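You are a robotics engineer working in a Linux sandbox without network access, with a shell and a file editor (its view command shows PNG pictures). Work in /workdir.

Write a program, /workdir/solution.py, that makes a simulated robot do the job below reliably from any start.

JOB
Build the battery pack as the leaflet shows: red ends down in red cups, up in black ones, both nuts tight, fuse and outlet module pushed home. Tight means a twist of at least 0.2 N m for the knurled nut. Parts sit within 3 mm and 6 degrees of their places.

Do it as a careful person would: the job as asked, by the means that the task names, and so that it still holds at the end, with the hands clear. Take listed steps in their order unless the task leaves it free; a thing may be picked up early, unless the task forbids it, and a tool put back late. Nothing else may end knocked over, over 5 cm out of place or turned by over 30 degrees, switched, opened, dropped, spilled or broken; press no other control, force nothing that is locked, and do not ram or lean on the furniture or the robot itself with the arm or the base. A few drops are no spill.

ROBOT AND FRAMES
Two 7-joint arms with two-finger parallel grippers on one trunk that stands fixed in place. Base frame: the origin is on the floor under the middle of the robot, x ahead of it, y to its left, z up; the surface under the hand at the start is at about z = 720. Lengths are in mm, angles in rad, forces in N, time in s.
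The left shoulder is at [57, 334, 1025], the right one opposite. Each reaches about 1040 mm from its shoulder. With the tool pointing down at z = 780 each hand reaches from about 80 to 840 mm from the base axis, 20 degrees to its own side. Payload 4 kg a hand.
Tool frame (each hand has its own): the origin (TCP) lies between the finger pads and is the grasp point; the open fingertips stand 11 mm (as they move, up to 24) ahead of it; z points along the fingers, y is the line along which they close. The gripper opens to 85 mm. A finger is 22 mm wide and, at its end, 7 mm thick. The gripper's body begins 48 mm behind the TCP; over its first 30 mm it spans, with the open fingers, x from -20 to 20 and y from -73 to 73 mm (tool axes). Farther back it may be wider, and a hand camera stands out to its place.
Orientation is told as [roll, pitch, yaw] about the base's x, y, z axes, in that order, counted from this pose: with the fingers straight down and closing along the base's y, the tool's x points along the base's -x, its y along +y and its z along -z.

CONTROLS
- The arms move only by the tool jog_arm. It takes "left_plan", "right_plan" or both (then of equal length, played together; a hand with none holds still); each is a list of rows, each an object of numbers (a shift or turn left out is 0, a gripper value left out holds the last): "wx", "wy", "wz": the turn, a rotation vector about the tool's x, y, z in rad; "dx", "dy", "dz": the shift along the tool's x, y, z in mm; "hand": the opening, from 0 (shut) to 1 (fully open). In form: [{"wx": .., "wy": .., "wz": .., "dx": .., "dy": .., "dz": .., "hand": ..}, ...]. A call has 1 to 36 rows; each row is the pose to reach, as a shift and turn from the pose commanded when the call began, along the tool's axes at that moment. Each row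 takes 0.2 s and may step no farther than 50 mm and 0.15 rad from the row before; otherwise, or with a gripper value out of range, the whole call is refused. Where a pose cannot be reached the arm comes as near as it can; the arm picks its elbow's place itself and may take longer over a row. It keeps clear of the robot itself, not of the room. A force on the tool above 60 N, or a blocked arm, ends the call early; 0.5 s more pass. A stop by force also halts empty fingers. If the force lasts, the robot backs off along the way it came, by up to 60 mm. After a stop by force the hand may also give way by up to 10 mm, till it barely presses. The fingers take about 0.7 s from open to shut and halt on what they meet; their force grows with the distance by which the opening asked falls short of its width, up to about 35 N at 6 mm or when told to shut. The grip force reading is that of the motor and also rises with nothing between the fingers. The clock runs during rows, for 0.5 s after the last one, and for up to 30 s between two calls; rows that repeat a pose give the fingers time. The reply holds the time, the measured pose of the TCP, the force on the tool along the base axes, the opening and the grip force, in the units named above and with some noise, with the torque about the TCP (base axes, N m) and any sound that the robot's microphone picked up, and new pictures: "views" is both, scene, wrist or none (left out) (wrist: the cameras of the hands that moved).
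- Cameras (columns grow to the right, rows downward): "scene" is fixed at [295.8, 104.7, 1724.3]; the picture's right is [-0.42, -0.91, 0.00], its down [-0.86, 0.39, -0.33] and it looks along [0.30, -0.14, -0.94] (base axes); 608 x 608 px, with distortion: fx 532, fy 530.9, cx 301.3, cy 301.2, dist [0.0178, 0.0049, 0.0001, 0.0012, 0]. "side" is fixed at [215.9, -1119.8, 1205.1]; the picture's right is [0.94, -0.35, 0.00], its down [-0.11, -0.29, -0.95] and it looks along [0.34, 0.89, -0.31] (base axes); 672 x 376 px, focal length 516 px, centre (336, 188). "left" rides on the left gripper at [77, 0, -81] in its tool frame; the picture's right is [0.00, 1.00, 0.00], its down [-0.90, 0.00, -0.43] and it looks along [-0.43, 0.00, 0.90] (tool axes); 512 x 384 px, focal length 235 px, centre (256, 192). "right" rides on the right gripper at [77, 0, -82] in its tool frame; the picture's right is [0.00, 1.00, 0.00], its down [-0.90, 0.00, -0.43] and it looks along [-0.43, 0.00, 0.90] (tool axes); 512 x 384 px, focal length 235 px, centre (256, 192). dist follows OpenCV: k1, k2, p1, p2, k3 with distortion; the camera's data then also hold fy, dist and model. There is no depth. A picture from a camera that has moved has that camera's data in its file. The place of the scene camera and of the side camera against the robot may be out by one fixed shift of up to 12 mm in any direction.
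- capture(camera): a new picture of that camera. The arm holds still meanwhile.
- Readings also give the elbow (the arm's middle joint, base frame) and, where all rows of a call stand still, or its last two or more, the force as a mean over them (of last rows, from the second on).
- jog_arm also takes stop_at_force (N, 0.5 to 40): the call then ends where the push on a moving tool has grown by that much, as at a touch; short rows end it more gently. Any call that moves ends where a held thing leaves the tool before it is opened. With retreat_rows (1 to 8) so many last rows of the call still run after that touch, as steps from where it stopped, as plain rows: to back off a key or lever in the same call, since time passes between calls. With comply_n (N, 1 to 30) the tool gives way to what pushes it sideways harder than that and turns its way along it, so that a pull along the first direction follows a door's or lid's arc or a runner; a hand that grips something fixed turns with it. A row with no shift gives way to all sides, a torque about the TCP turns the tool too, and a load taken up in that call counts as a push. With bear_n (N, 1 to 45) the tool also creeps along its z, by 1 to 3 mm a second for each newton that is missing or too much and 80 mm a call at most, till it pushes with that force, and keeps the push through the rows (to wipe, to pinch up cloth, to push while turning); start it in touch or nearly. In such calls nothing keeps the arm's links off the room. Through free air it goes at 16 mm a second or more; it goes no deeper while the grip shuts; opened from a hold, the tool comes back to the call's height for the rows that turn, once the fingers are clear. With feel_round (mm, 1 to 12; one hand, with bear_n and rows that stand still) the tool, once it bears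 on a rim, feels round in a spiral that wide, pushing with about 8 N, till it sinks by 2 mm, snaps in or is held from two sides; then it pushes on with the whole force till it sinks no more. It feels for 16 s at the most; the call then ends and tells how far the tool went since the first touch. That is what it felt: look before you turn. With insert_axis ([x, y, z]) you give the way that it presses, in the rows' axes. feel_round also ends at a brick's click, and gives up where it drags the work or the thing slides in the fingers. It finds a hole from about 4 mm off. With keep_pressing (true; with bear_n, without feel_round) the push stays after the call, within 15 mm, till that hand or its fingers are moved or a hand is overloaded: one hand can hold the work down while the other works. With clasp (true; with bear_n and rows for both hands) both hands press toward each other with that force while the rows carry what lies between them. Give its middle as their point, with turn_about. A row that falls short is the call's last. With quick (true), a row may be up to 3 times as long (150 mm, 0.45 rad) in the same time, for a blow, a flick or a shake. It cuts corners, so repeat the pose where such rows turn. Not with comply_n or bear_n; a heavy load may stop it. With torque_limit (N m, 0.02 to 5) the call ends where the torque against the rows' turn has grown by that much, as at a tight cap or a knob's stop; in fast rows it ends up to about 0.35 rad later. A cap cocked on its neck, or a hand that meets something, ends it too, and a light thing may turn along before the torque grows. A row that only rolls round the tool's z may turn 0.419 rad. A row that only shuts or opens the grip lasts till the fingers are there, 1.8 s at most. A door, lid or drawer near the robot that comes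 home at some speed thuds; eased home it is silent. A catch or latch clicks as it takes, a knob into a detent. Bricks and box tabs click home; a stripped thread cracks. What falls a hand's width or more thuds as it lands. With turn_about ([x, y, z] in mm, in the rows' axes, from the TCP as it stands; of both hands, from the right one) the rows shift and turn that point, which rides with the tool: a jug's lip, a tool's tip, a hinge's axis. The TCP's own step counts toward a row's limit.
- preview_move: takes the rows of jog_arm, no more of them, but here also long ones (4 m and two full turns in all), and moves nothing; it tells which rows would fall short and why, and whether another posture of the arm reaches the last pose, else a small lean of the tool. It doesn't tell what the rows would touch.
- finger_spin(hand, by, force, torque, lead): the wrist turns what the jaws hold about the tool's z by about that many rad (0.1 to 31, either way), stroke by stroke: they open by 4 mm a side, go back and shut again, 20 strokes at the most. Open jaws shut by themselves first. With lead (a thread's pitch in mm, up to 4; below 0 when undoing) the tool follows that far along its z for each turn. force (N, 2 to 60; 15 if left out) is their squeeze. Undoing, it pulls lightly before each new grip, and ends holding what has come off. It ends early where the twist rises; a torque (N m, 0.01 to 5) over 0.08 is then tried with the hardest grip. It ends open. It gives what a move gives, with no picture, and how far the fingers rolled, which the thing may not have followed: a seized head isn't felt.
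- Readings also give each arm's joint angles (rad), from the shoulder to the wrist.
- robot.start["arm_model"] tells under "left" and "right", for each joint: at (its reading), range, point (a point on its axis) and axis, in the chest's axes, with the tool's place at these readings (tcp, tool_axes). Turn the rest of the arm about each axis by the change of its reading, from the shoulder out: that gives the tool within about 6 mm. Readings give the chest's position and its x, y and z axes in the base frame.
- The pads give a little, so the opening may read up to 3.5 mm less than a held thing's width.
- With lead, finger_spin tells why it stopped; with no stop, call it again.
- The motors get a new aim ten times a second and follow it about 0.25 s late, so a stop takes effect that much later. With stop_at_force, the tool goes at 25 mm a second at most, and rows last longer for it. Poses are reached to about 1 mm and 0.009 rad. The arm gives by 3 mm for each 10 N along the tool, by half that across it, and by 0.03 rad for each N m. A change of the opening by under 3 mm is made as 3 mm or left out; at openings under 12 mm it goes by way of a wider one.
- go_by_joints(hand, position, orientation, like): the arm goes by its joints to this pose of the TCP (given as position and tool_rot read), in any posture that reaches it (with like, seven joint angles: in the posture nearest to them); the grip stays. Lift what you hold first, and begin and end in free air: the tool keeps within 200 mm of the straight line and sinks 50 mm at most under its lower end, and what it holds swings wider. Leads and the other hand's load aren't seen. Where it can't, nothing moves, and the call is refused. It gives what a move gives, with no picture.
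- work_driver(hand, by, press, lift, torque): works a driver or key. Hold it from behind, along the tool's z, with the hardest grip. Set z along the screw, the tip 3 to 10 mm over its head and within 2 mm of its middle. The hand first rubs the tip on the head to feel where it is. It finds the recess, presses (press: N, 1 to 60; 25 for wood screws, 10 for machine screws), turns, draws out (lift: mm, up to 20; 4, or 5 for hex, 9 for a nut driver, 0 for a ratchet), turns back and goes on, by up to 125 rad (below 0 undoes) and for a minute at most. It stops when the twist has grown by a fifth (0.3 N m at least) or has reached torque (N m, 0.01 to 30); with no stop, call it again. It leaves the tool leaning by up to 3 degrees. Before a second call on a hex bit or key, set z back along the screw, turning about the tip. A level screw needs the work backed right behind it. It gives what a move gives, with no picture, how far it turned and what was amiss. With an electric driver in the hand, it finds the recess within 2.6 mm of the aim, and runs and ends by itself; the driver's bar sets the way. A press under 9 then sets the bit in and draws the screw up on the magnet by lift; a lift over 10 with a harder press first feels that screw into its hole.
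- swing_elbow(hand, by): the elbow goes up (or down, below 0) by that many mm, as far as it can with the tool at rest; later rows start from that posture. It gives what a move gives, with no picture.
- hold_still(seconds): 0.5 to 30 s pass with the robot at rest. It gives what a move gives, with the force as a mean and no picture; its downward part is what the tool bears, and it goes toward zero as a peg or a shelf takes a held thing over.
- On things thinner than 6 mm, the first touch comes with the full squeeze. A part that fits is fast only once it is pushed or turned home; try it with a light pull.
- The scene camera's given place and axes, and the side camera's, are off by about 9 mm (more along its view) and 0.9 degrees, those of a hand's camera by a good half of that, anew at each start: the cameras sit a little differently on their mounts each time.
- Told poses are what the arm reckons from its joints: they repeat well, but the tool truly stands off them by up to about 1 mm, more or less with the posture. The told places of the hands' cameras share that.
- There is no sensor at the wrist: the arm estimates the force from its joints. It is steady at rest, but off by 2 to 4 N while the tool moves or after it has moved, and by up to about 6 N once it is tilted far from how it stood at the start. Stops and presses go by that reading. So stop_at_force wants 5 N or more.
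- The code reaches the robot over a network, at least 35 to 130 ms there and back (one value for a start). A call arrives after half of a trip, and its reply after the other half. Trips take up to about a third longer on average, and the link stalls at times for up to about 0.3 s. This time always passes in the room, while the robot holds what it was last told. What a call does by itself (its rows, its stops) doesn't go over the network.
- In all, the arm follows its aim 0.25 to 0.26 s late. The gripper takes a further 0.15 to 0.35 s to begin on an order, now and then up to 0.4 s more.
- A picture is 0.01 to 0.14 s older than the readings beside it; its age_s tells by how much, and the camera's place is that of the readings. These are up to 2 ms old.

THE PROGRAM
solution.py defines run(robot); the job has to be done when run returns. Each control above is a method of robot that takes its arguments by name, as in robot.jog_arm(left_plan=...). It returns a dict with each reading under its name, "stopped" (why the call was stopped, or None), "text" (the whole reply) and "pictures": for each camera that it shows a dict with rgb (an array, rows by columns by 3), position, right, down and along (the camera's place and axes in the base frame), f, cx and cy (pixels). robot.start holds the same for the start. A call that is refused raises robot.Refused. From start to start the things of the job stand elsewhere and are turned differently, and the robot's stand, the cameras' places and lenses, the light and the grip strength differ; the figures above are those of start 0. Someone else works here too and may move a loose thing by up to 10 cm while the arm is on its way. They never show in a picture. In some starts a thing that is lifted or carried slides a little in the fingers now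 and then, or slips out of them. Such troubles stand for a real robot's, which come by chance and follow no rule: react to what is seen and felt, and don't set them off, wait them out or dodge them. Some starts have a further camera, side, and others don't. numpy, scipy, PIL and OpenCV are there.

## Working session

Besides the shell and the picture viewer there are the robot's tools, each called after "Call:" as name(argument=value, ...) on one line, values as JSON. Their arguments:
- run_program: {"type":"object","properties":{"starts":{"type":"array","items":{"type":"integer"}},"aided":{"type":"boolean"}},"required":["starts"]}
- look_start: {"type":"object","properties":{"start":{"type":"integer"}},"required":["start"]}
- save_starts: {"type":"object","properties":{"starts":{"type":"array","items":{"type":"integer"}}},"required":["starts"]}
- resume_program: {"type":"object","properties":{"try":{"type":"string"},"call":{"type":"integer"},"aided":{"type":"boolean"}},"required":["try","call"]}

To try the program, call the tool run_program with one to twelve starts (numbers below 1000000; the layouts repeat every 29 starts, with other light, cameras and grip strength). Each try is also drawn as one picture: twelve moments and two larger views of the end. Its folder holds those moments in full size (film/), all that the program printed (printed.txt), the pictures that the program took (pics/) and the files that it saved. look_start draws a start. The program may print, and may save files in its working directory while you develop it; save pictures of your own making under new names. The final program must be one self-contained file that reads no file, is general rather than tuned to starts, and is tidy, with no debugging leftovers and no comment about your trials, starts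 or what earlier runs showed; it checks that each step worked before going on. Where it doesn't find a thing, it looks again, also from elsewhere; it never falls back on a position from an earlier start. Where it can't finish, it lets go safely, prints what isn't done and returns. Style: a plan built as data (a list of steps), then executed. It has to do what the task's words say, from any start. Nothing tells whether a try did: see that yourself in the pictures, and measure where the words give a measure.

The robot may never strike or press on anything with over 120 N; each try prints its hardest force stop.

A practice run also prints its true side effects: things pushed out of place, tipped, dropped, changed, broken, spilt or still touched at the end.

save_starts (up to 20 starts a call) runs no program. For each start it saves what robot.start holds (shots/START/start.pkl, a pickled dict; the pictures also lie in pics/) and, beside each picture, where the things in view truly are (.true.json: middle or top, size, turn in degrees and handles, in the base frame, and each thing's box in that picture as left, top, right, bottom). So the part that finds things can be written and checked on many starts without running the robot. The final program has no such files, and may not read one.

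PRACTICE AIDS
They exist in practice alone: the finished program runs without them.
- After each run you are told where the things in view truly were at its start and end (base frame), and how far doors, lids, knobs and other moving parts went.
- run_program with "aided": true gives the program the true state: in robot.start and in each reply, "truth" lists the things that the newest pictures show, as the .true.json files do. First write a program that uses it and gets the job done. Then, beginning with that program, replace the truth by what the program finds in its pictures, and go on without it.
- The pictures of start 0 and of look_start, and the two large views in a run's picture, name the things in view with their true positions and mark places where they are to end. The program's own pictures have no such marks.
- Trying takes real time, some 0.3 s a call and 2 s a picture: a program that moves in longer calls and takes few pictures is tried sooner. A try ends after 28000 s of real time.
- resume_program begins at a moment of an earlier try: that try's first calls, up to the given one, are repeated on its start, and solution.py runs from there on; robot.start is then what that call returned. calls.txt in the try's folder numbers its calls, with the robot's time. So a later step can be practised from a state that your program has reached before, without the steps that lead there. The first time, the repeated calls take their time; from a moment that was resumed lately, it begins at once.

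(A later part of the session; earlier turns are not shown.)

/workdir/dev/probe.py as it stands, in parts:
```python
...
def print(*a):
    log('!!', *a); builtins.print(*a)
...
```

```bash
cd /workdir; ls runs/027_start114 runs/027_start114/pics | head -40; ls runs/027_start114/pics | wc -l; cat src/40_scene.py
```

```text
runs/027_start114:
calls.txt
film
film.png
pics
printed.txt
solution.py

runs/027_start114/pics:
000_left.json
000_left.png
000_right.json
000_right.png
000_scene.json
000_scene.png
000_side.json
000_side.png
006_left.json
006_left.png
007_right.json
007_right.png
012_left.json
012_left.png
013_right.json
013_right.png
016_left.json
016_left.png
017_right.json
017_right.png
021_left.json
021_left.png
022_right.json
022_right.png
025_left.json
025_left.png
026_right.json
026_right.png
030_left.json
030_left.png
031_right.json
728


# ---------------------------------------------------------------------------
# The scene: where everything is, as far as the pictures have shown it.
# ---------------------------------------------------------------------------

LEAFLET = Shape("leaflet", [box(1, 0, 2, 420, 0, 297, "white")], step=20)
LARGE_PARTS = (BASE, HOLDER, BOARD)
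COLOURED_PARTS = (CELL,) * 8 + (RED_LINK, BLUE_LINK, BLACK_LINK, FUSE)
PALE_PARTS = (SLEEVE, SLEEVE, NUT, NUT, OUTLET)
PARTS = LARGE_PARTS + COLOURED_PARTS + PALE_PARTS
STAND_HEIGHT = 8.0
CREDIBLE, SURE = 0.4, 0.5
HALF_TURNS = [turn(axis, 180) for axis in (X, Y, Z)]
QUARTER_TURNS = [pose(axes=axes) for axes in Rotation.create_group("O").as_matrix()]
VIEW_ERROR = np.array([0.6, 0.6, 0.4, 0.04, 0.04, 0.04])
FLAT, LOOSE, PLAY = (4, 4, 0, 0, 0, 10), (4, 4, 4, 6, 6, 10), (0.25, 0.25, 0.1, 0.1, 0.1, 0.15)
GRIPPED, SLID = (0.4, 0.5, 0.25, 0.3, 0.6, 0.4), (2, 0.5, 2, 0.3, 3, 0.4)
OFFERED, ARM_TO_ARM = (1.5, 1.5, 1.5, 0.4, 0.4, 0.4), (0.8, 0.8, 0.8, 0.1, 0.1, 0.1)


def sight_fingers(mount, views):
    """Shifts a camera on its mount until the hand's pads lie where its pictures show them."""
    traces = [Trace(view, Thing(pad_outlines(view.opening)), carried_along=True) for view in views]
    for spans in ((either_way(12, 1.5), either_way(12, 1), either_way(24, 1.5)), (either_way(2, 0.5),) * 3):
        trials = motions(np.eye(4), *spans, [0], [0], [0])
        scores = sum(trace.rate(trace.view.tool @ trials @ inv(trace.view.tool)) for trace in traces[:2])
        mount.pose = inv(trials[scores.argmax()]) @ mount.pose
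    adjust(traces, [Freedom([mount], mount.pose, [5, 5, 5, 0.05, 0.05, 0.05])], [2, 1.5])
    for view in views:
        view.cover_hand()
    return traces


def fit(thing, views, others, flat):
    """Fits a guess to the views, `flat` on its floor or in any attitude. Returns its merit, and notes its evidence."""
    shape, thing.evidence = thing.shape, 0.0
    traces = traces_of(thing, views, others, 4)
    if not traces:
        return 0.0
    near, swing = either_way(3, 1.5), np.degrees(2 / shape.radius) * np.arange(-2, 3)
    climb(thing, traces, motions(pose(thing.middle), either_way(10, 2.5), either_way(10, 2.5), [0], [0], [0], [0]))
    upright = shape.fold == ROUND and abs(thing.pose[2, 2]) > 0.95
    climb(thing, traces, motions(pose(thing.middle), near, near, [0] if flat else near, [0], [0], [0] if upright else swing))
    if not flat:
        climb(thing, traces, motions(pose(thing.middle), [0], [0], near, 1.5 * swing, 1.5 * swing, [0]))
    freedom = Freedom([thing], pose(thing.middle), FLAT if flat else LOOSE)
    adjust(traces, [freedom], [3, 2, 2])
    traces = traces_of(thing, views, others, 4)
    adjust(traces, [freedom], [1.5])
    score = merit(agreement(traces))
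    thing.evidence = (score - CREDIBLE / 2) * sum(len(trace.rows) for trace in traces)
    return score * (len(traces) > 1 or flat)


class Scene:
    """The mat, the leaflet and the parts whose places are known."""

    def __init__(self):
        self.mat, self.fixtures, self.things, self.pack = None, [], [], []
        self.first_views, self.first_solids = [], []

    def solids(self, *but):
        return self.fixtures + [solid for thing in self.things if thing not in but for solid in thing.solids]

    @property
    def loose(self):
        return [thing for thing in self.things if thing not in self.pack]

    def one(self, shape):
        return next((thing for thing in self.things if thing.shape is shape), None)

    def over_pack(self, thing):
        """Whether a thing lies on the pack, or leans over its base."""
        hull = apply(inv(self.pack[0].pose) @ thing.pose, thing.shape.hull)
        return (np.abs(hull[:, :2]) < BASE.high[:2] - 3).all(1).any()

    def floor(self, points):
        """The height of the mat or the table under some points. On the robot's side, both end together."""
        local = apply(inv(self.mat.pose), points)[..., :2]
        return TABLE_HEIGHT * (local[..., 0] > MAT.low[0] - 4) + MAT_THICKNESS * (np.abs(local) < MAT.high[:2] + 4).all(-1)

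    @staticmethod
    def find_mat(views):
        for guess, *_ in Volume(views, (400, -700, 732), (950, 700, 732), 6).guesses(MAT, 1):
            mat = Thing(MAT, shift(z=TABLE_HEIGHT - guess[2, 3]) @ guess @ turn(Z, 0 if guess[0, 0] > 0 else 180))
            for across, along, swing in ((18, 0, 3), (0, 210, 0), (9, 9, 1.5), (0, 120, 0), (6, 6, 1)):
                traces = traces_of(mat, views, None, len(views))
                climb(mat, traces, motions(
                    mat.pose, either_way(across, 3), either_way(along, 3), [0], [0], [0], either_way(swing, 0.5)))
            return mat
        return None

    def find_leaflet(self, views):
        """The solids of the leaflet, which leans back from its foot behind the mat."""
        edge, middle = self.mat.middle[0] + MAT.high[0], self.mat.middle[1]
        volume = Volume(views, (edge + 10, middle - 550, 720.5), (edge + 320, middle + 550, 720.5), 2.5)
        for foot, *_ in volume.guesses(LEAFLET_FOOT, 1):
            foot = foot @ turn(Z, 0 if foot[0, 0] > 0 else 180) @ shift(-4)
            leaflet = Thing(LEAFLET, foot @ turn(Y, 22))
            traces = traces_of(leaflet, views, None, 10)
            for spans in ((4, 0, 9, 1), (0, 40, 6, 0), (3, 4, 3, 0.5)):
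                ahead, along, lean, swing = map(either_way, spans, (1, 2, 1.5, 0.5))
                climb(leaflet, traces, motions(foot, ahead, along, [0], [0], lean, swing))
            adjust(traces, [Freedom([leaflet], foot, [3, 10, 0, 0, 5, 1])], [5, 4, 3, 2])
            levels = np.r_[0:40:4, 40:301:13]
            return moved(leaflet.pose, [box(10, 0, 20, 424, low, high) for low, high in zip(levels, levels[1:])])
        return []

    def calibrate(self, views, pad_traces, rounds):
        """Fits the errors of the views, the things and, given traces of the pads, the cameras' mounts to one another.

        Each round is a reach in pixels and the share of its usual error that a view may have.
        """
        traces = [trace for thing in [self.mat] + self.things for trace in traces_of(
            thing, views, Solids(self.solids(thing)[len(self.fixtures):]), 12 if thing.shape.radius > 60 else 4)]
        mounts = {trace.view.mount for trace in pad_traces}
        freedoms = [Freedom([mount], mount.pose, [3, 3, 3, 0.6, 0.6, 0.6]) for mount in mounts]
        groups = [[thing] for thing in [self.mat] + self.loose] + [self.pack] * bool(self.pack)
        freedoms += [Freedom(group, pose(group[0].middle), LOOSE if group[0].askew else FLAT) for group in groups]
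        for reach, share in rounds:
            errors = [Freedom([view.error], np.eye(4), share * VIEW_ERROR, view.error.pose) for view in views]
            adjust(traces + pad_traces, freedoms + errors, [reach])

    def missing(self, shapes, held=()):
        left = list(shapes)
        for thing in self.things + list(held):
            if thing.shape in left:
                left.remove(thing.shape)
        return left

    def detect(self, views, shapes, guesses, enough):
        """Adds those of the shapes that the views bear out well enough, and returns the others.

        Each guess is a shape, some poses for it at one place, and whether they lie flat on the floor.
        """
        others, found, wanted = Solids(self.solids()), [], list(shapes)
        for shape, group, flat in guesses:
            things = [Thing(shape, place) for place in group]
            for ways in ([],) if flat else (HALF_TURNS if shape in LARGE_PARTS else QUARTER_TURNS, [], []):
                scores = {thing: fit(thing, views, others, flat) for thing in things}
                things.sort(key=lambda thing: -scores[thing] if flat else -thing.evidence * self.could_rest(thing))
                things[5:] = [Thing(shape, things[0].pose @ about(shape.body.centres[0], way)) for way in ways]
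            found.append((scores[things[0]], flat, things[0]))
        for score, flat, thing in sorted(found, key=lambda entry: -entry[0] - 0.1 * entry[1]):
            if thing.shape in wanted and score > CREDIBLE / 2:
                others, loose = Solids(self.solids()), Thing(thing.shape, thing.pose)
                better = fit(loose, views, others, False)
                thing.askew = not flat or better > score + 0.1 and self.propped(loose)
                if thing.askew:
                    score, thing.pose = better, loose.pose
                if score > enough and self.could_rest(thing):
                    wanted.remove(thing.shape)
                    self.things.append(thing)
        return wanted

    def could_rest(self, thing):
        """Whether a thing lies on something, but keeps out of the table and the known things, save what it may plug into."""
        hull, known = apply(thing.pose, thing.shape.hull), Solids(self.solids())
        height = hull[:, 2].min() - TABLE_HEIGHT
        closed = Solids(self.solids(*self.pack) + [base.solids[0] for base in self.pack[:1]])
        room = min(height, closed.distance(hull).min(), known.distance(thing.middle[None])[0])
        return room > -4 and min(height, known.distance(hull).min()) < 3 + STAND_HEIGHT * (thing.shape in LARGE_PARTS)

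    def propped(self, thing):
        """Whether it could be resting on more than one floor."""
        hull = apply(thing.pose, thing.shape.hull)
        edge = np.abs(np.abs(apply(inv(self.mat.pose), hull)[:, :2]) - MAT.high[:2]).min()
        return edge < 3 or Solids(self.solids(thing)[1:]).distance(hull).min() < 3

    def volume(self, views, far, wide, top):
        """The space over the table in voxels, less what the first views showed there beside the parts."""
        x, y, _ = self.mat.middle
        block = (x - 182, y - wide, 723), (x + far, y + wide, top), 3.5
        volume = Volume(views, *block, self.solids()[1:], self.floor)
        if self.first_views:
            volume.values = cv2.subtract(volume.values, Volume(self.first_views, *block, self.first_solids, self.floor).values)
        return volume

    def seek(self, views, shapes):
        """Looks for shapes as they would lie flat near the mat; then for those still missing farther, higher and askew."""
        for spare, thorough in ((1, False), (10, False), (4, True)):
            if not shapes:
                break
            volume, guesses = self.volume(views, *((390, 620, 880) if thorough else (270, 480, 779))), []
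            for shape in dict.fromkeys(shapes):
                places, flat = shapes.count(shape) + spare, shape not in LARGE_PARTS
                if flat or not thorough:
                    guesses += [(shape, group, flat) for group in volume.guesses(shape, places, self.floor if flat else None)]
                if thorough:
                    guesses += [(shape, group, False) for group in volume.tumbled(shape, places)]
            shapes = self.detect(views, shapes, guesses, CREDIBLE if thorough else SURE)

    def level(self, thing):
        """Sets a thing that was fitted in any attitude flat on the mat or on a stand, if it all but lies so."""
        place = about(thing.pose[:3, 3], aligning(thing.pose[:3, 2], Z)) @ thing.pose
        for rise in self.floor(thing.middle) + np.array([0, STAND_HEIGHT]) - place[2, 3]:
            if abs(rise) < 2.5 and angle(thing.pose[:3, 2], Z) < 1.5:
                thing.pose, thing.askew = shift(z=rise) @ place, False

    def set_up(self, views):
        """Finds the mat and the leaflet. Returns the traces of the pads, by which the cameras' mounts are fitted."""
        pad_traces = [trace for mount in {view.mount for view in views}
                      for trace in sight_fingers(mount, [view for view in views if view.mount is mount])]
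        self.mat = self.find_mat(views)
        if self.mat:
            self.calibrate(views, pad_traces, [(5, 0.02), (5, 0.02), (4, 0.05), (3, 0.1)])
            self.fixtures = self.mat.solids + self.find_leaflet(views)
        return pad_traces

    def review(self, views):
        """Forgets the loose things that new views do not bear out, and finds the pack again."""
        self.calibrate(views, [], [(3, 0.4), (2, 0.5)])
        for thing in self.loose:
            if fit(thing, views, Solids(self.solids(thing)), not thing.askew) < CREDIBLE:
                self.things.remove(thing)
        if self.pack:
            base = self.pack[0]
            whole = Shape("pack", [solid for thing in self.pack for solid in moved(thing.seat, thing.shape.solids)], fold=1, step=6)
            others, found = Solids(self.solids(*self.pack)), [Thing(whole, base.pose)]
            scores = [fit(found[0], views, others, True)]
            if scores[0] < CREDIBLE:
                volume = Volume(views, base.middle - [230, 230, 53], base.middle + [230, 230, 70], 4, others.items[1:], self.floor)
                found += [Thing(whole, guess) for group in volume.guesses(whole, 2, self.floor) for guess in group]
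                scores += [fit(guess, views, others, True) for guess in found[1:]]
            base.pose = found[int(np.argmax(scores))].pose
            self.tidy_pack()

    def take_in(self, views, held):
        """Builds or renews the scene from views of the whole mat. The parts in the hands are not sought."""
        pad_traces = []
        if self.mat:
            self.review(views)
        else:
            pad_traces = self.set_up(views)
        if not self.mat:
            return
        if self.missing(LARGE_PARTS, held):
            self.seek(views, self.missing(LARGE_PARTS, held))
            self.calibrate(views, pad_traces, [(4, 0.05), (3, 0.1), (3, 0.2), (2, 0.4)])
            for thing in self.loose:
                if thing.shape in LARGE_PARTS and thing.askew:
                    self.level(thing)
                    if not thing.askew and thing.pose[2, 3] > self.floor(thing.middle) + 4:
                        self.fixtures += moved(shift(z=-STAND_HEIGHT) @ thing.pose, [box(0, 0, 50, 140, 0, 7.5, "wood")])
        if not self.pack and self.one(BASE):
            self.join(self.one(BASE), np.eye(4))
        for shapes in (COLOURED_PARTS, PALE_PARTS):
            self.seek(views, self.missing(shapes, held))
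        self.calibrate(views, pad_traces, [(2, 0.4), (2, 0.5), (1.5, 0.5)])
        if not self.first_views and not self.missing(PARTS, held):
            self.first_views, self.first_solids = list(views), self.solids()[1:]

    def join(self, thing, seat):
        """Makes a thing a part of the pack, at a pose in the frame of the pack's base."""
        thing.seat = seat
        self.pack.append(thing)

    def tidy_pack(self):
        for thing in self.pack[1:]:
            thing.pose = self.pack[0].pose @ thing.seat

    def follow(self, view, things, hiding=()):
        """Corrects the pose of some things, as one but for their play, from a new view. Returns its merit."""
        def traces():
            made = [Trace(view, thing, Solids(self.solids(thing) + list(hiding))) for thing in things]
            return [trace for trace in made if len(trace.rows) >= 10]

        self.tidy_pack()
        frame, seen = pose(np.mean([thing.middle for thing in things], 0)), traces()
        if not seen:
            return 0.0
        near, swing = either_way(6, 1.5), either_way(2, 1) * 40 / max(40, things[0].shape.radius)
        trials = motions(frame, near, near, [0], [0], [0], swing)
        scores = sum(len(trace.rows) * trace.rate(trials) for trace in seen)
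        if scores.max() > 1.15 * scores[len(scores) // 2]:
            for thing in things:
                thing.pose = trials[scores.argmax()] @ thing.pose
            seen = traces()
        freedoms = [Freedom([view.error], np.eye(4), VIEW_ERROR), Freedom(things, frame, LOOSE if things[0].askew else FLAT)]
        freedoms += [Freedom([thing], pose(thing.middle), PLAY) for thing in things[1:]]
        adjust(seen, freedoms, [3, 2, 1.5, 1.5])
        return merit(np.average([trace.agreement() for trace in seen], 0, [len(trace.rows) for trace in seen]))

    def turn_round(self, view, thing):
        """Gives a thing half a turn if a close view clearly speaks for that. Returns whether it did."""
        options, error = [], view.error.pose
        for place in [thing.pose] + [thing.pose @ about(thing.shape.middle, way) for way in HALF_TURNS]:
            thing.pose, view.error.pose = place, error
            evidence = (self.follow(view, [thing]) - 0.3) * len(Trace(view, thing, Solids(self.solids(thing))).rows)
            options.append((evidence, thing.pose) if options else (evidence + 0.15 * abs(evidence) + 2, place))
        thing.pose, view.error.pose = max(options, key=lambda option: option[0])[1], error
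        return thing.pose is not options[0][1]

    def sound(self, view, thing, heights):
        """Seats a thing of the pack at that one of some heights over the base's foot which a view bears out best."""
        rises = np.array([shift(z=height - thing.seat[2, 3]) for height in heights])
        thing.seat = rises[Trace(view, thing, Solids(self.solids(thing))).rate(rises).argmax()] @ thing.seat
        self.tidy_pack()

    def fit_load(self, views, load):
        """Fits a held part to the view of its own hand, and to any from the other hand.

        Returns a merit and a pose in the tool frame for each of two cases: it lies as it was gripped, or it has slid.
        """
        hand, opening, outside = views[0].hand, views[0].opening, views[1:]
        frame, gripped = hand @ shift(z=fingertip(opening) - 8), hand @ load.gripped
        others = Solids(self.solids() + moved(hand, gripper(opening)[:11] if outside else []))

        def traces(guess):
            for view in views:
                trace = Trace(view, guess, others)
                if len(trace.rows) >= 8:
                    yield trace

        def settle(start, spread):
            guess = Thing(load.shape, start)
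            errors = [Freedom([view.error], np.eye(4), ARM_TO_ARM) for view in outside]
            adjust(list(traces(guess)), [Freedom([guess], frame, spread)] + errors, [3 if outside else 2, 1.5, 1.5])
            score = sum(merit(trace.agreement()) for trace in traces(guess)) / len(views)
            for view in outside:
                view.error.pose = np.eye(4)
            return score, inv(hand) @ guess.pose

        spans = either_way(10, 1), [0], either_way(12, 1), [0], either_way(20, 2), [0]
        slides, trials, slid = grid(*spans) / [8, 1, 12, 1, 12, 1], motions(frame, *spans), []
        ratings = sum(trace.rate(trials) for trace in traces(Thing(load.shape, gripped))) * (1 - 0.1 * norm(slides, axis=1))
        for _ in range(6 if outside else 3):
            i = ratings.argmax()
            ratings[norm(slides - slides[i], axis=1) < 0.3] = 0
            score, place = settle(trials[i] @ gripped, SLID)
            slid.append((score - 0.05 * norm(slides[i]), place))
        return settle(gripped, GRIPPED), max(slid, key=lambda case: case[0])

    def bears_out(self, view, thing, exactly):
        """Whether a view shows a thing where it is thought to be, exactly or roughly; None where it cannot tell."""
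        trace = Trace(view, thing, Solids(self.solids(thing)))
        if trace.share < 0.4 or len(trace.rows) < 15:
            return None
        edges, colours = trace.agreement()
        return bool(edges > 0.27 if exactly else merit((edges, colours)) > 0.12 or colours > 0.6)

    def gone(self, view):
        """The loose things that a view should show well, and does not."""
        for thing in self.loose:
            local = apply(inv(view.frame), thing.middle)
            if norm(local) < 330 and local[2] > 0.7 * norm(local) and self.bears_out(view, thing, False) is False:
                yield thing
```

View /workdir/runs/027_start114/film.png

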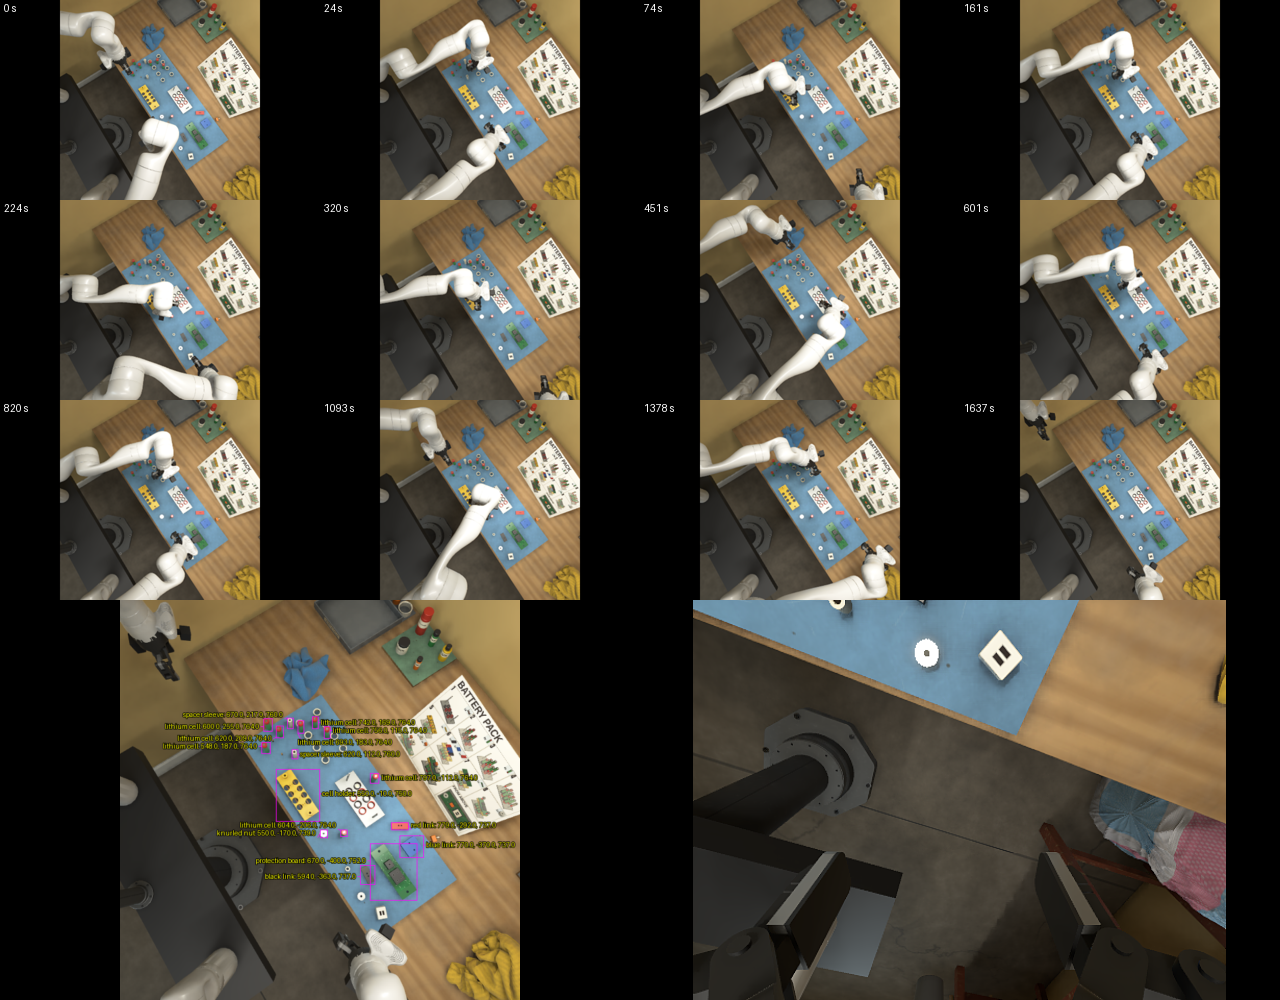

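```bash
cd /workdir; cat src/35_search.py; ls dev
```

```text
TUMBLES = 40000


def traces_of(thing, views, others=None, count=5):
    """The thing's traces in the views that show it best."""
    middle = thing.middle
    views = sorted((v for v in views if (middle - v.frame[:3, 3]) @ v.frame[:3, 2] > 20),
                   key=lambda v: norm(middle - v.frame[:3, 3]) * (1 if v.shows(v.project(middle[None]))[0] else 3))
    traces = []
    for view in views:
        trace = Trace(view, thing, others)
        if len(trace.rows) >= 12 and trace.share > 0.1:
            traces.append(trace)
        if len(traces) == count:
            break
    return traces


def climb(thing, traces, trials):
    """Applies that one of some motions which the traces rate highest."""
    thing.pose = trials[sum(trace.weight * trace.rate(trials) for trace in traces).argmax()] @ thing.pose


def merit(scores):
    """One figure for edge and colour agreement."""
    return float(scores[0] * (0.4 + 0.6 * scores[1]))


class Volume:
    """A block of space in voxels: how well each agrees with each colour, over all views that show it.

    Pixels that the `known` solids account for count less. `floor` gives the height of the floor under points.
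    """

    def __init__(self, views, low, high, step, known=(), floor=None):
        spans = [np.arange(a, b + 1e-6, step) for a, b in zip(low, high)]
        self.low, self.step, self.size = np.array(low, float), step, np.array([len(span) for span in spans])
        self.values = np.zeros((len(COLOURS), self.size.prod()), np.uint8)
        backdrops = [view.backdrop(known) for view in views]
        for cells in batches(np.arange(self.size.prod()), 50000):
            points = self.points(cells).astype(np.float32)
            if floor:
                mat, wood = self.mean(views, backdrops, points, [COLOURS.index("mat"), COLOURS.index("wood")])
                filled = mat + wood * (floor(points) == TABLE_HEIGHT) < 0.85 * 255
                cells, points = cells[filled], points[filled]
            self.values[1:, cells] = self.mean(views, backdrops, points, range(1, len(COLOURS))) + 0.5

    def points(self, cells):
        return self.low + self.step * np.transpose(np.unravel_index(cells, self.size))

    @staticmethod
    def mean(views, backdrops, points, colours):
        total, weights = np.zeros((len(colours), len(points)), np.float32), np.full(len(points), 0.3, np.float32)
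        for view, (depth, explained) in zip(views, backdrops):
            into = inv(view.frame).astype(np.float32)
            local = points @ into[:3, :3].T + into[:3, 3]
            pixels = local[:, :2] * (view.focal / np.maximum(local[:, 2:], 5)) + view.centre.astype(np.float32)
            seen = np.flatnonzero(sample(depth, pixels, cv2.INTER_NEAREST) > np.abs(local[:, 2]))
            local, (column, row) = local[seen], pixels[seen].round().astype(int).T
            weight, old = np.minimum(300 ** 2 / np.einsum("ij,ij->i", local, local), 1.5), explained[row, column]
            weights[seen] += weight * (1 - 0.6 * old)
            agrees = view.colours.reshape(len(COLOURS), -1)[np.ix_(colours, row * view.size[0] + column)]
            total[:, seen] += weight * (1 - 0.9 * old) * agrees
        return total / weights

    def at(self, points, colours):
        """The agreement with some colours at some points, from 0 to 1."""
        cells = ((points - self.low) * np.float32(1 / self.step) + 0.5).astype(np.int32).clip(0, self.size - 1)
        return self.values[colours, cells @ [self.size[1:].prod(), self.size[2], 1]] / np.float32(255)

    def lookup(self, seeds, offsets, colours):
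        """Mean agreement with the colours at some offsets from each of the seed points."""
        return np.concatenate([self.at(some[:, None] + offsets, colours).mean(1) for some in batches(seeds, 5000)])

    def guesses(self, shape, places, floor=None):
        """Likely poses of a shape, in groups for up to so many places. `floor` gives the height under points."""
        main, stride = shape.main_colour, 2 if shape.radius > 60 else 1
        coloured = np.flatnonzero(ndimage.maximum_filter(self.values[main].reshape(self.size), 3) > 0.3 * 255)
        coloured = coloured[(np.array(np.unravel_index(coloured, self.size))[:2] % stride == 0).all(0)]
        found = []
        for rest in shape.rests:
            lying = shape.resting(rest, 0, 0, 0, 0)
            skin = carried(lying, shape.skin)
            core = np.random.default_rng(0).permutation(np.flatnonzero(skin[:, 5] > -0.5))[:int(30 + shape.radius)]
            anchor, colours = skin[core, :3].mean(0), shape.skin_colour[core]
            inner = skin[core, :3] - 1.5 * skin[core, 3:] - anchor
            outer = halo(apply(lying, shape.hull), 1.5 + 1.5 * self.step, anchor[2]) - anchor
            points = self.points(coloured)
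            if floor:
                rises = floor(points) + anchor[2] - points[:, 2]
                points = (points + np.outer(rises, Z))[np.abs(rises) <= self.step / 2]
            for yaw in shape.yaws(rest, np.clip(np.degrees(stride * self.step / shape.radius), 1.5, 15)):
                spin = turn(Z, yaw)
                best = np.argsort(-self.lookup(points, apply(spin, inner[:14]), colours[:14]))[:50 * places]
                scores = (self.lookup(points[best], apply(spin, inner), colours)
                          - 0.7 * self.lookup(points[best], apply(spin, outer), main))
                start = spin @ pose(-anchor) @ lying
                found += [(score, point, start) for score, point in zip(scores, points[best]) if score > 0.1]
        return distinct(shape, found, places)

    def rate(self, shape, middles, axes):
        """How well each pose of a shape has its colours on its upper side, and lacks the main one round about."""
        skin, outward = (np.einsum("nij,mj->nmi", axes, rows, optimize=True)
                         for rows in (shape.skin[shape.probes, :3] - shape.middle, shape.skin[shape.probes, 3:]))
        skin += middles[:, None]
        upper, sideways = outward[..., 2] > -0.5, np.abs(outward[..., 2]) < 0.7
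        inner = self.at(skin - 1.5 * outward, shape.skin_colour[shape.probes]) * upper
        outer = self.at(skin + (1.5 + 1.5 * self.step) * outward, shape.main_colour) * sideways
        return inner.sum(1) / (upper.sum(1) + 1) - 0.7 * outer.sum(1) / (sideways.sum(1) + 1)

    def tumbled(self, shape, places):
        """Likely poses of a shape in any attitude, in groups as before: the best of many at random, each made better."""
        rng, seeds = np.random.default_rng(0), np.flatnonzero(self.values[shape.main_colour] > 0.35 * 255)
        if not len(seeds):
            return []
        rests = np.array(shape.rests)[rng.integers(len(shape.rests), size=TUMBLES), :3, :3]
        spins = Rotation.from_rotvec(np.outer(rng.uniform(0, 2 * np.pi, TUMBLES), Z)).as_matrix()
        tips = Rotation.from_rotvec(rng.normal(size=(TUMBLES, 3)) * rng.uniform(0, 0.7, (TUMBLES, 1))).as_matrix()
        axes, anchors = tips @ spins @ rests, rng.choice(shape.skin[shape.skin_colour == shape.main_colour], TUMBLES)
        anchors = np.einsum("nij,nj->ni", axes, anchors[:, :3] - 1.5 * anchors[:, 3:] - shape.middle)
        middles = self.points(rng.choice(seeds, TUMBLES)) - anchors
        best = np.argsort(-np.concatenate([self.rate(shape, middles[i], axes[i]) for i in batches(np.arange(TUMBLES), 5000)]))
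        kinds = np.c_[middles[best] // max(12, shape.radius / 3), (2 * axes[best, 2]).round()]
        best = best[np.sort(np.unique(kinds, axis=0, return_index=True)[1])[:300]]
        middles, axes, scores = middles[best], axes[best], np.zeros(len(best))
        for scale in np.geomspace(6, 1, 120):
            shifts, turns = scale * rng.normal(size=(2, len(best), 3)) * (rng.random((2, len(best), 1)) < 0.7)
            trials = middles + shifts, Rotation.from_rotvec(turns / shape.radius).as_matrix() @ axes
            new = self.rate(shape, *trials)
            better = new > scores
            middles[better], axes[better], scores[better] = trials[0][better], trials[1][better], new[better]
        found = [(score, middle, pose(axes=attitude) @ pose(-shape.middle))
                 for score, middle, attitude in zip(scores, middles, axes) if score > 0.1]
        turns = [pose(axes=axes) for axes in Rotation.random(40, rng).as_matrix() if shape.radius < 30]
        return [group[:8] + [group[0] @ about(shape.middle, way) for way in turns] for group in distinct(shape, found, places)]


def halo(points, margin, height):
    """Points round the outline that some points have from above, `margin` outside it."""
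    rays = circle(1, 0, 2 * np.pi / 24)[:, :3]
    outline = np.vstack([points[(points @ ray).argmax()] + margin * ray for ray in rays])
    outline = np.vstack([outline, outline[:1]])
    run = np.r_[0, np.cumsum(norm(np.diff(outline[:, :2], axis=0), axis=1))]
    at = spaced(0, run[-1], run[-1] / 32)
    return np.c_[np.interp(at, run, outline[:, 0]), np.interp(at, run, outline[:, 1]), 0 * at + height]


def mismatch(shape, A, B):
    """The angle between two orientations of a shape, leaving out the turns that its symmetry hides."""
    if shape.fold == ROUND:
        return angle(A[:3, 2], B[:3, 2])
    relative = A[:3, :3].T @ B[:3, :3]
    trace = max(np.trace(relative), relative[2, 2] - relative[0, 0] - relative[1, 1] if shape.fold == 2 else -1)
    return float(np.degrees(np.arccos(np.clip((trace - 1) / 2, -1, 1))))


def distinct(shape, found, places, ways=4):
    """Sorts scored guesses into places, and keeps for each the best few turns of each way of lying."""
    groups, apart = [], max(14.0, 0.6 * np.sort(shape.high - shape.low)[1])
    for score, point, start in sorted(found, key=lambda guess: -guess[0])[:8000]:
        group = next((g for g in groups if abs(g[1][0] - point[0]) < apart and abs(g[1][1] - point[1]) < apart), None)
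        if group is None and len(groups) < places:
            groups.append((score, point, [pose(point) @ start]))
        elif group and score > 0.5 * group[0]:
            alike = [other for other in group[2] if other[2, :3] @ start[2, :3] > 0.9]
            if len(alike) < ways and all(mismatch(shape, start, other) > 35 for other in alike):
                group[2].append(pose(point) @ start)
    return [poses for _, _, poses in groups]
S0.pkl
S1.pkl
S10.pkl
S11.pkl
S12.pkl
S13.pkl
S14.pkl
S15.pkl
S16.pkl
S17.pkl
S18.pkl
S19.pkl
S2.pkl
S20.pkl
S21.pkl
S22.pkl
S23.pkl
S24.pkl
S25.pkl
S26.pkl
S27.pkl
S28.pkl
S3.pkl
S4.pkl
S5.pkl
S6.pkl
S7.pkl
S8.pkl
S9.pkl
all.py
bak
base.py
build.py
cal.py
cams4.pkl
crop.py
e1.py
e2.py
e3.py
e4.py
e5.py
e50.py
e51.py
e52.py
e53.py
e54.py
e55.py
e56.py
e57.py
e58.py
e59.py
e60.py
e61.py
e62.py
ed.py
endview.py
f.sh
fake.py
gs.py
kin.py
kin2.py
lg.sh
lib.py
m1.py
m2.py
m3.py
m4.py
meas.py
mock.py
mounts.pkl
o1.txt
o2.txt
o3.txt
o4.txt
prints.pkl
probe.py
scene0.pkl
scene1.pkl
scene13.pkl
scene14.pkl
scene16.pkl
scene17.pkl
scene2.pkl
scene21.pkl
scene3.pkl
scene4.pkl
scene8.pkl
scene9.pkl
sheet.py
sift.pkl
sift.py
st.py
t1.py
t10.py
t11.py
t12.py
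t13.py
t14.py
t15.py
t16.py
t17.py
t18.py
t19.py
t2.py
t20.py
t21.py
t22.py
t23.py
t24.py
t3.py
t30.py
t31.py
t32.py
t33.py
t34.py
t35.py
t36.py
t37.py
t38.py
t39.py
t4.py
t40.py
t41.py
t42.py
t43.py
t44.py
t45.py
t46.py
t47.py
t48.py
t49.py
t5.py
t50.py
t51.py
t52.py
t53.py
t54.py
t55.py
t56.py
t57.py
t58.py
t59.py
t6.py
t60.py
t61.py
t62.py
t63.py
t64.py
t7.py
t8.py
t9.py
x1.py
x2.py
x3.py
x4.py
x5.py
x6.py
x7.py
x8.py
x9.py
```

```bash
cd /workdir; sed -n 1,135p src/30_vision.py; grep -n "def look" -A22 src/50_arms.py | head -60; grep -n "Mount(" src/*.py; cat runs/027_start114/pics/006_left.json; head -20 runs/027_start114/calls.txt | cut -c1-200; cat dev/lib.py | head -40
```

```text
# ---------------------------------------------------------------------------
# Vision. Shapes are laid over the pictures of the hand cameras and moved
# until their edges and colours agree with them.
# ---------------------------------------------------------------------------

MAT_COLOUR = np.array([0.43, 0.58, 0.69], np.float32)
FAR = 1500.0


def sample(image, pixels, method=cv2.INTER_LINEAR):
    """Image values at an array of (column, row) pairs; 0 outside the image."""
    flat = np.asarray(pixels, np.float32).reshape(-1, 2)
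    padded = np.full((-(-max(len(flat), 1) // 1024) * 1024, 2), -9, np.float32)
    padded[:len(flat)] = flat
    values = cv2.remap(image, padded.reshape(-1, 1024, 2), None, method)
    return values.reshape((-1,) + image.shape[2:])[:len(flat)].reshape(pixels.shape[:-1] + image.shape[2:])


def colour_gain(rgb, usual):
    """The factors that give the mat its standard colour in a picture; the usual ones where it shows too little of it."""
    image = rgb[::3, ::3].astype(np.float32) / 255
    hue, saturation, value = cv2.split(cv2.cvtColor(image, cv2.COLOR_RGB2HSV))
    mat = (hue > 188) & (hue < 222) & (saturation > 0.2) & (value > 0.25)
    if mat.mean() < 0.06:
        return usual
    red, green, blue = np.median(image[mat], axis=0)
    return MAT_COLOUR / np.array([red, green, blue if blue < 0.98 else max(blue, 1.19 * green)], np.float32)


def colour_maps(image, gain):
    """For each of COLOURS, how well each pixel of a balanced picture agrees with it, from 0 to 255."""
    hue, saturation, value = cv2.split(cv2.cvtColor(cv2.GaussianBlur(image, (0, 0), 0.5), cv2.COLOR_RGB2HSV))
    overexposed = ramp(value / gain[0], 0.8, 0.9)

    def tint(middle, width, soft, pale, rich):
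        off = np.abs((hue - middle + 180) % 360 - 180)
        return ramp(off, width + soft, width) * ramp(saturation, pale, rich) * ramp(value, 0.06, 0.12)

    plain = ramp(saturation, 0.30, 0.20)
    ripple = cv2.GaussianBlur(np.abs(value - cv2.GaussianBlur(value, (0, 0), 1.5)), (0, 0), 2)
    grey, tan = plain * ramp(value, 0.1, 0.2), tint(42, 14, 8, 0.1, 0.2) * ramp(saturation, 0.56, 0.42)
    maps = {
        None: np.full_like(hue, 0.6),
        "mat": tint(205, 9, 7, 0.17, 0.27),
        "wood": tint(32, 10, 8, 0.2, 0.3) * ramp(saturation, 0.66, 0.58),
        "blue": tint(230, 15, 4, 0.15, 0.25),
        "red": tint(358, 11, 6, 0.15, 0.3),
        "green": tint(128, 30, 20, 0.15, 0.3),
        "yellow": np.maximum(tint(50, 8, 6, 0.3, 0.42), tint(58, 7, 5, 0.14, 0.24)),
        "orange": np.maximum(tint(21, 7, 5, 0.48, 0.6), 0.9 * overexposed * tint(24, 9, 3, 0.33, 0.43)),
        "copper": np.maximum(tint(30, 14, 8, 0.15, 0.25), 0.7 * plain * ramp(value, 0.6, 0.8)),
        "white": plain * ramp(value, 0.3, 0.45),
        "ivory": np.maximum(plain * ramp(value, 0.2, 0.4), 0.7 * tan * ramp(value, 0.7, 0.55)),
        "grey": grey,
        "metal": np.maximum(grey, 0.4 * tan),
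        "knurl": np.maximum(np.maximum(grey, 0.6 * tan), ramp(ripple, 0.025, 0.05)),
        "black": ramp(saturation * value, 0.12, 0.07) * ramp(value, 0.62, 0.48),
    }
    return np.vstack([np.uint8(255 * maps[colour] + 0.5) for colour in COLOURS])


class Thing:
    """Something with a pose that pictures can correct: a part, a camera on its mount, the error of a view."""

    def __init__(self, shape=None, place=None):
        self.shape, self.pose = shape, np.eye(4) if place is None else place
        self.askew, self.gripped, self.seat, self.evidence = False, None, None, 0.0

    @property
    def middle(self):
        return apply(self.pose, self.shape.middle)

    @property
    def solids(self):
        return moved(self.pose, self.shape.solids)


class Mount(Thing):
    """A hand camera: its pose in the tool frame, and the factors that balance its colours."""

    def __init__(self, place):
        super().__init__(None, place)
        self.gain = np.ones(3, np.float32)


class View:
    """One picture of a hand camera, with the pose of the tool and the opening at that moment."""

    def __init__(self, picture, mount, tool, opening):
        self.mount, self.tool, self.opening, self.error = mount, tool, opening, Thing()
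        self.focal, self.centre = picture["f"], np.array([picture["cx"], picture["cy"]]) - 0.5
        mount.gain = colour_gain(picture["rgb"], mount.gain)
        image = picture["rgb"].astype(np.float32) / 255 * mount.gain
        self.size = np.array(image.shape[1::-1])
        self.colours = colour_maps(image, mount.gain)
        smooth = cv2.GaussianBlur(image, (0, 0), 0.6)
        across, down = (cv2.Scharr(smooth, cv2.CV_32F, *order, scale=1 / 32) for order in ((1, 0), (0, 1)))
        self.tensor = np.dstack([np.einsum("ijk,ijk->ij", a, b)
                                 for a, b in ((across, across), (across, down), (down, down))])
        self.faint = max(0.025, 3 * float(np.sqrt(np.median(self.tensor[::4, ::4, 0]))))
        self.cover_hand()

    @property
    def hand(self):
        """Where the tool truly was."""
        return self.tool @ self.error.pose

    @property
    def frame(self):
        return self.hand @ self.mount.pose

    def pixels(self, local):
        return local[..., :2] / np.maximum(local[..., 2:], 5) * self.focal + self.centre

    def project(self, points):
        return self.pixels(apply(inv(self.frame), points))

    def cover_hand(self, load=()):
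        """Marks the pixels that the hand's own fingers, the solids of its load and the picture's border leave free."""
        self.free = 1 - self.stencil(moved(self.hand, gripper(self.opening)[:11] + list(load)), 2)
        self.free[:4] = self.free[-4:] = self.free[:, :4] = self.free[:, -4:] = 0

    def stencil(self, solids, grow):
        """The pixels that some solids cover, grown by so many."""
        covered = np.zeros(self.size[::-1], np.uint8)
        for solid in solids:
            local = apply(inv(self.frame), solid_hull(solid, 40))
            if (local[:, 2] > 10).any():
                pixels = self.pixels(local[local[:, 2] > 10]).round().astype(np.int32)
                cv2.fillConvexPoly(covered, cv2.convexHull(pixels), 1)
        return cv2.dilate(covered, np.ones((2 * grow + 1,) * 2, np.uint8))

    def backdrop(self, solids):
129:    def looking_at(self, point, distance, attitude):
130-        """The pose of a tool in that attitude whose camera looks at a point from that distance."""
131-        return self.within_reach(pose(point - apply(attitude @ self.told_mount, distance * Z)) @ attitude)
132-
133-    @property
134-    def rest(self):
135-        return shift(450, self.side * 470, 980) @ facing(-self.side * 20, 0)
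136-
137-
138-def stretch(A, B, most_shift, most_turn=6.0, extra=0):
139-    """Row poses from A to B."""
140-    fine = between(A, B, np.linspace(0, 1, 5), extra)
141-    distance, degrees = np.sum([gap(a, b) for a, b in zip(fine, fine[1:])], 0)
142-    count = max(1, int(np.ceil(max(distance / most_shift, degrees / most_turn))))
143-    return list(between(A, B, np.arange(1, count + 1) / count, extra))
144-
145-
146-def nearest_approach(paths):
147-    """How near two hands come on paths of equal length."""
148-    a, b = (np.array([apply(tool, HAND_BALLS[:, :3]) for tool in path]) for path in paths)
149-    return (norm(a[:, :, None] - b[:, None], axis=-1) - HAND_BALLS[:, 3] - HAND_BALLS[:, 3:]).min()
150-
151-
--
231:    def look(self, arm):
232-        picture = self.call("capture", camera=arm.name)["pictures"][arm.name]
233-        return View(picture, arm.mount, arm.told, arm.opening)
234-
235-    @staticmethod
236-    def course(arm, goal, opening, relief, extra):
237-        """Row poses and openings that take a hand up, over all that is in the way, and down to a pose."""
238-        start, last_opening = arm.target, arm.opening if opening is None else opening
239-        over = between(start, goal, np.linspace(0, 1, 31), extra)
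240-        rises = relief.excess(over, arm.bulk(max(last_opening, arm.opening)), 16) + 16
241-        if norm(goal[:2, 3] - start[:2, 3]) > 25:
242-            rises = np.maximum(rises, CRUISE - (arm.bulk(last_opening) @ over[:, 2, :3].T).min(0) - over[:, 2, 3])
243-        level = (over[:, 2, 3] + rises)[rises > 0].max(initial=0)
244-        first, last = (shift(z=max(level - tool[2, 3], 0)) @ tool for tool in (start, goal))
245-        up = stretch(start, first, 40) if first[2, 3] > start[2, 3] else []
246-        if up and gap(start, up[0])[0] > 15:
247-            up.insert(0, shift(z=8) @ start)
248-        down = stretch(last, goal, 40) if last[2, 3] > goal[2, 3] else []
249-        path = up + stretch(first, last, ROW_SHIFT, ROW_TURN, extra) + down
250-        openings = [None] * len(up) + [opening] * (len(path) - len(up))
251-        return [arm.within_reach(tool) for tool in path], openings
252-
253-    def travel(self, goals, relief):
src/30_vision.py:80:class Mount(Thing):
src/50_arms.py:44:        self.mount = Mount(self.told_mount)
{"position": [477.4, 280.5, 1030.2], "right": [0.0015, 1.0, 0.0002], "down": [0.9028, -0.0014, 0.4302], "along": [0.4302, -0.0004, -0.9028], "f": 235.1, "cx": 256.0, "cy": 192.0, "age_s": 0.04}1 0.2 s preview_move
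2 1.8 s jog_arm
3 3.5 s swing_elbow
4 5.3 s swing_elbow
5 5.4 s capture
6 5.6 s capture
7 5.9 s preview_move
8 9.9 s jog_arm
9 12.3 s jog_arm
10 12.5 s capture
11 12.7 s capture
12 12.9 s preview_move
13 16.4 s jog_arm
14 16.6 s capture
15 16.8 s capture
16 17.0 s preview_move
17 18.5 s jog_arm
18 18.6 s capture
19 18.8 s capture
20 19.0 s preview_move
import sys,pickle,glob,json,time
sys.path.insert(0,'/workdir/dev')
from sheet import sheet
exec(compile(''.join(open(f).read() for f in sorted(glob.glob('/workdir/src/*.py'))),'/workdir/dev/all.py','exec'))
open('/workdir/dev/all.py','w').write(''.join(open(f).read() for f in sorted(glob.glob('/workdir/src/*.py'))))
np.set_printoptions(precision=2,suppress=True,linewidth=220)
R0=np.diag([-1.,1,-1])
def toolpose(rd,h): return pose(rd[h+'_position'],Rotation.from_euler('xyz',rd[h+'_tool_rot']).as_matrix()@R0)
def campose(p): return pose(p['position'],Rotation.from_matrix(np.c_[p['right'],p['down'],p['along']]).as_matrix())
def load(run,tags=None):
    L=[p for p in pickle.load(open(f'/workdir/runs/{run}/log.pkl','rb')) if p['cam'] in('left','right') and (tags is None or p['tag'] in tags)]
    M={}; V=[]
    for p in L:
        h=p['cam']; t=toolpose(p['read'],h)
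        if h not in M: M[h]=Mount(inv(t)@campose(p)); M[h].told=M[h].pose
        v=View(p,M[h],t,p['read'][h+'_opening']); v.rgb=p['rgb']; v.name=h; v.tag=p['tag']; V.append(v)
    return V,M
def truth(s):
    out=[]
    for c in('scene','side','left','right'):
        for t in json.load(open(f'/workdir/shots/{s}/pics/000_{c}.true.json'))['things']:
            if not any(t['centre']==o['centre'] for o in out): out.append(t)
    return out
def draw(view,traces,scale=2,crop=False,mask=False,pad=20):
    im=cv2.resize(view.rgb,None,fx=scale,fy=scale,interpolation=cv2.INTER_CUBIC); U=[]
    if mask: m=cv2.resize(view.free,None,fx=scale,fy=scale,interpolation=cv2.INTER_NEAREST); im[cv2.Canny(m*255,50,100)>0]=(0,255,255)
    for t in traces:
        if t.view is not view: continue
        u=(t.laid()[1]+.5)*scale-.5; U.append(u)
        for q in u:
            x,y=int(round(q[0])),int(round(q[1]))
            if x>0 and y>0: im[y:y+1+(scale>2),x:x+1+(scale>2)]=(255,0,255)
    if crop and U and len(np.vstack(U)):
        u=np.vstack(U); lo=np.maximum(u.min(0)-pad,0).astype(int); hi=(u.max(0)+pad).astype(int); im=im[lo[1]:hi[1],lo[0]:hi[0]]
    return im
```

```bash
cd /workdir; python - <<'E'
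import glob,cv2,numpy as np
fs=sorted(f for f in glob.glob('runs/027_start114/pics/*.png') if not f.split('/')[-1].startswith('000'))[:12]
ims=[cv2.imread(f) for f in fs]
cv2.imwrite('/tmp/s114.png',np.vstack([np.hstack(ims[i:i+4]) for i in (0,4,8)]))
print(fs)
E
```

```text
['runs/027_start114/pics/006_left.png', 'runs/027_start114/pics/007_right.png', 'runs/027_start114/pics/012_left.png', 'runs/027_start114/pics/013_right.png', 'runs/027_start114/pics/016_left.png', 'runs/027_start114/pics/017_right.png', 'runs/027_start114/pics/021_left.png', 'runs/027_start114/pics/022_right.png', 'runs/027_start114/pics/025_left.png', 'runs/027_start114/pics/026_right.png', 'runs/027_start114/pics/030_left.png', 'runs/027_start114/pics/031_right.png']
```

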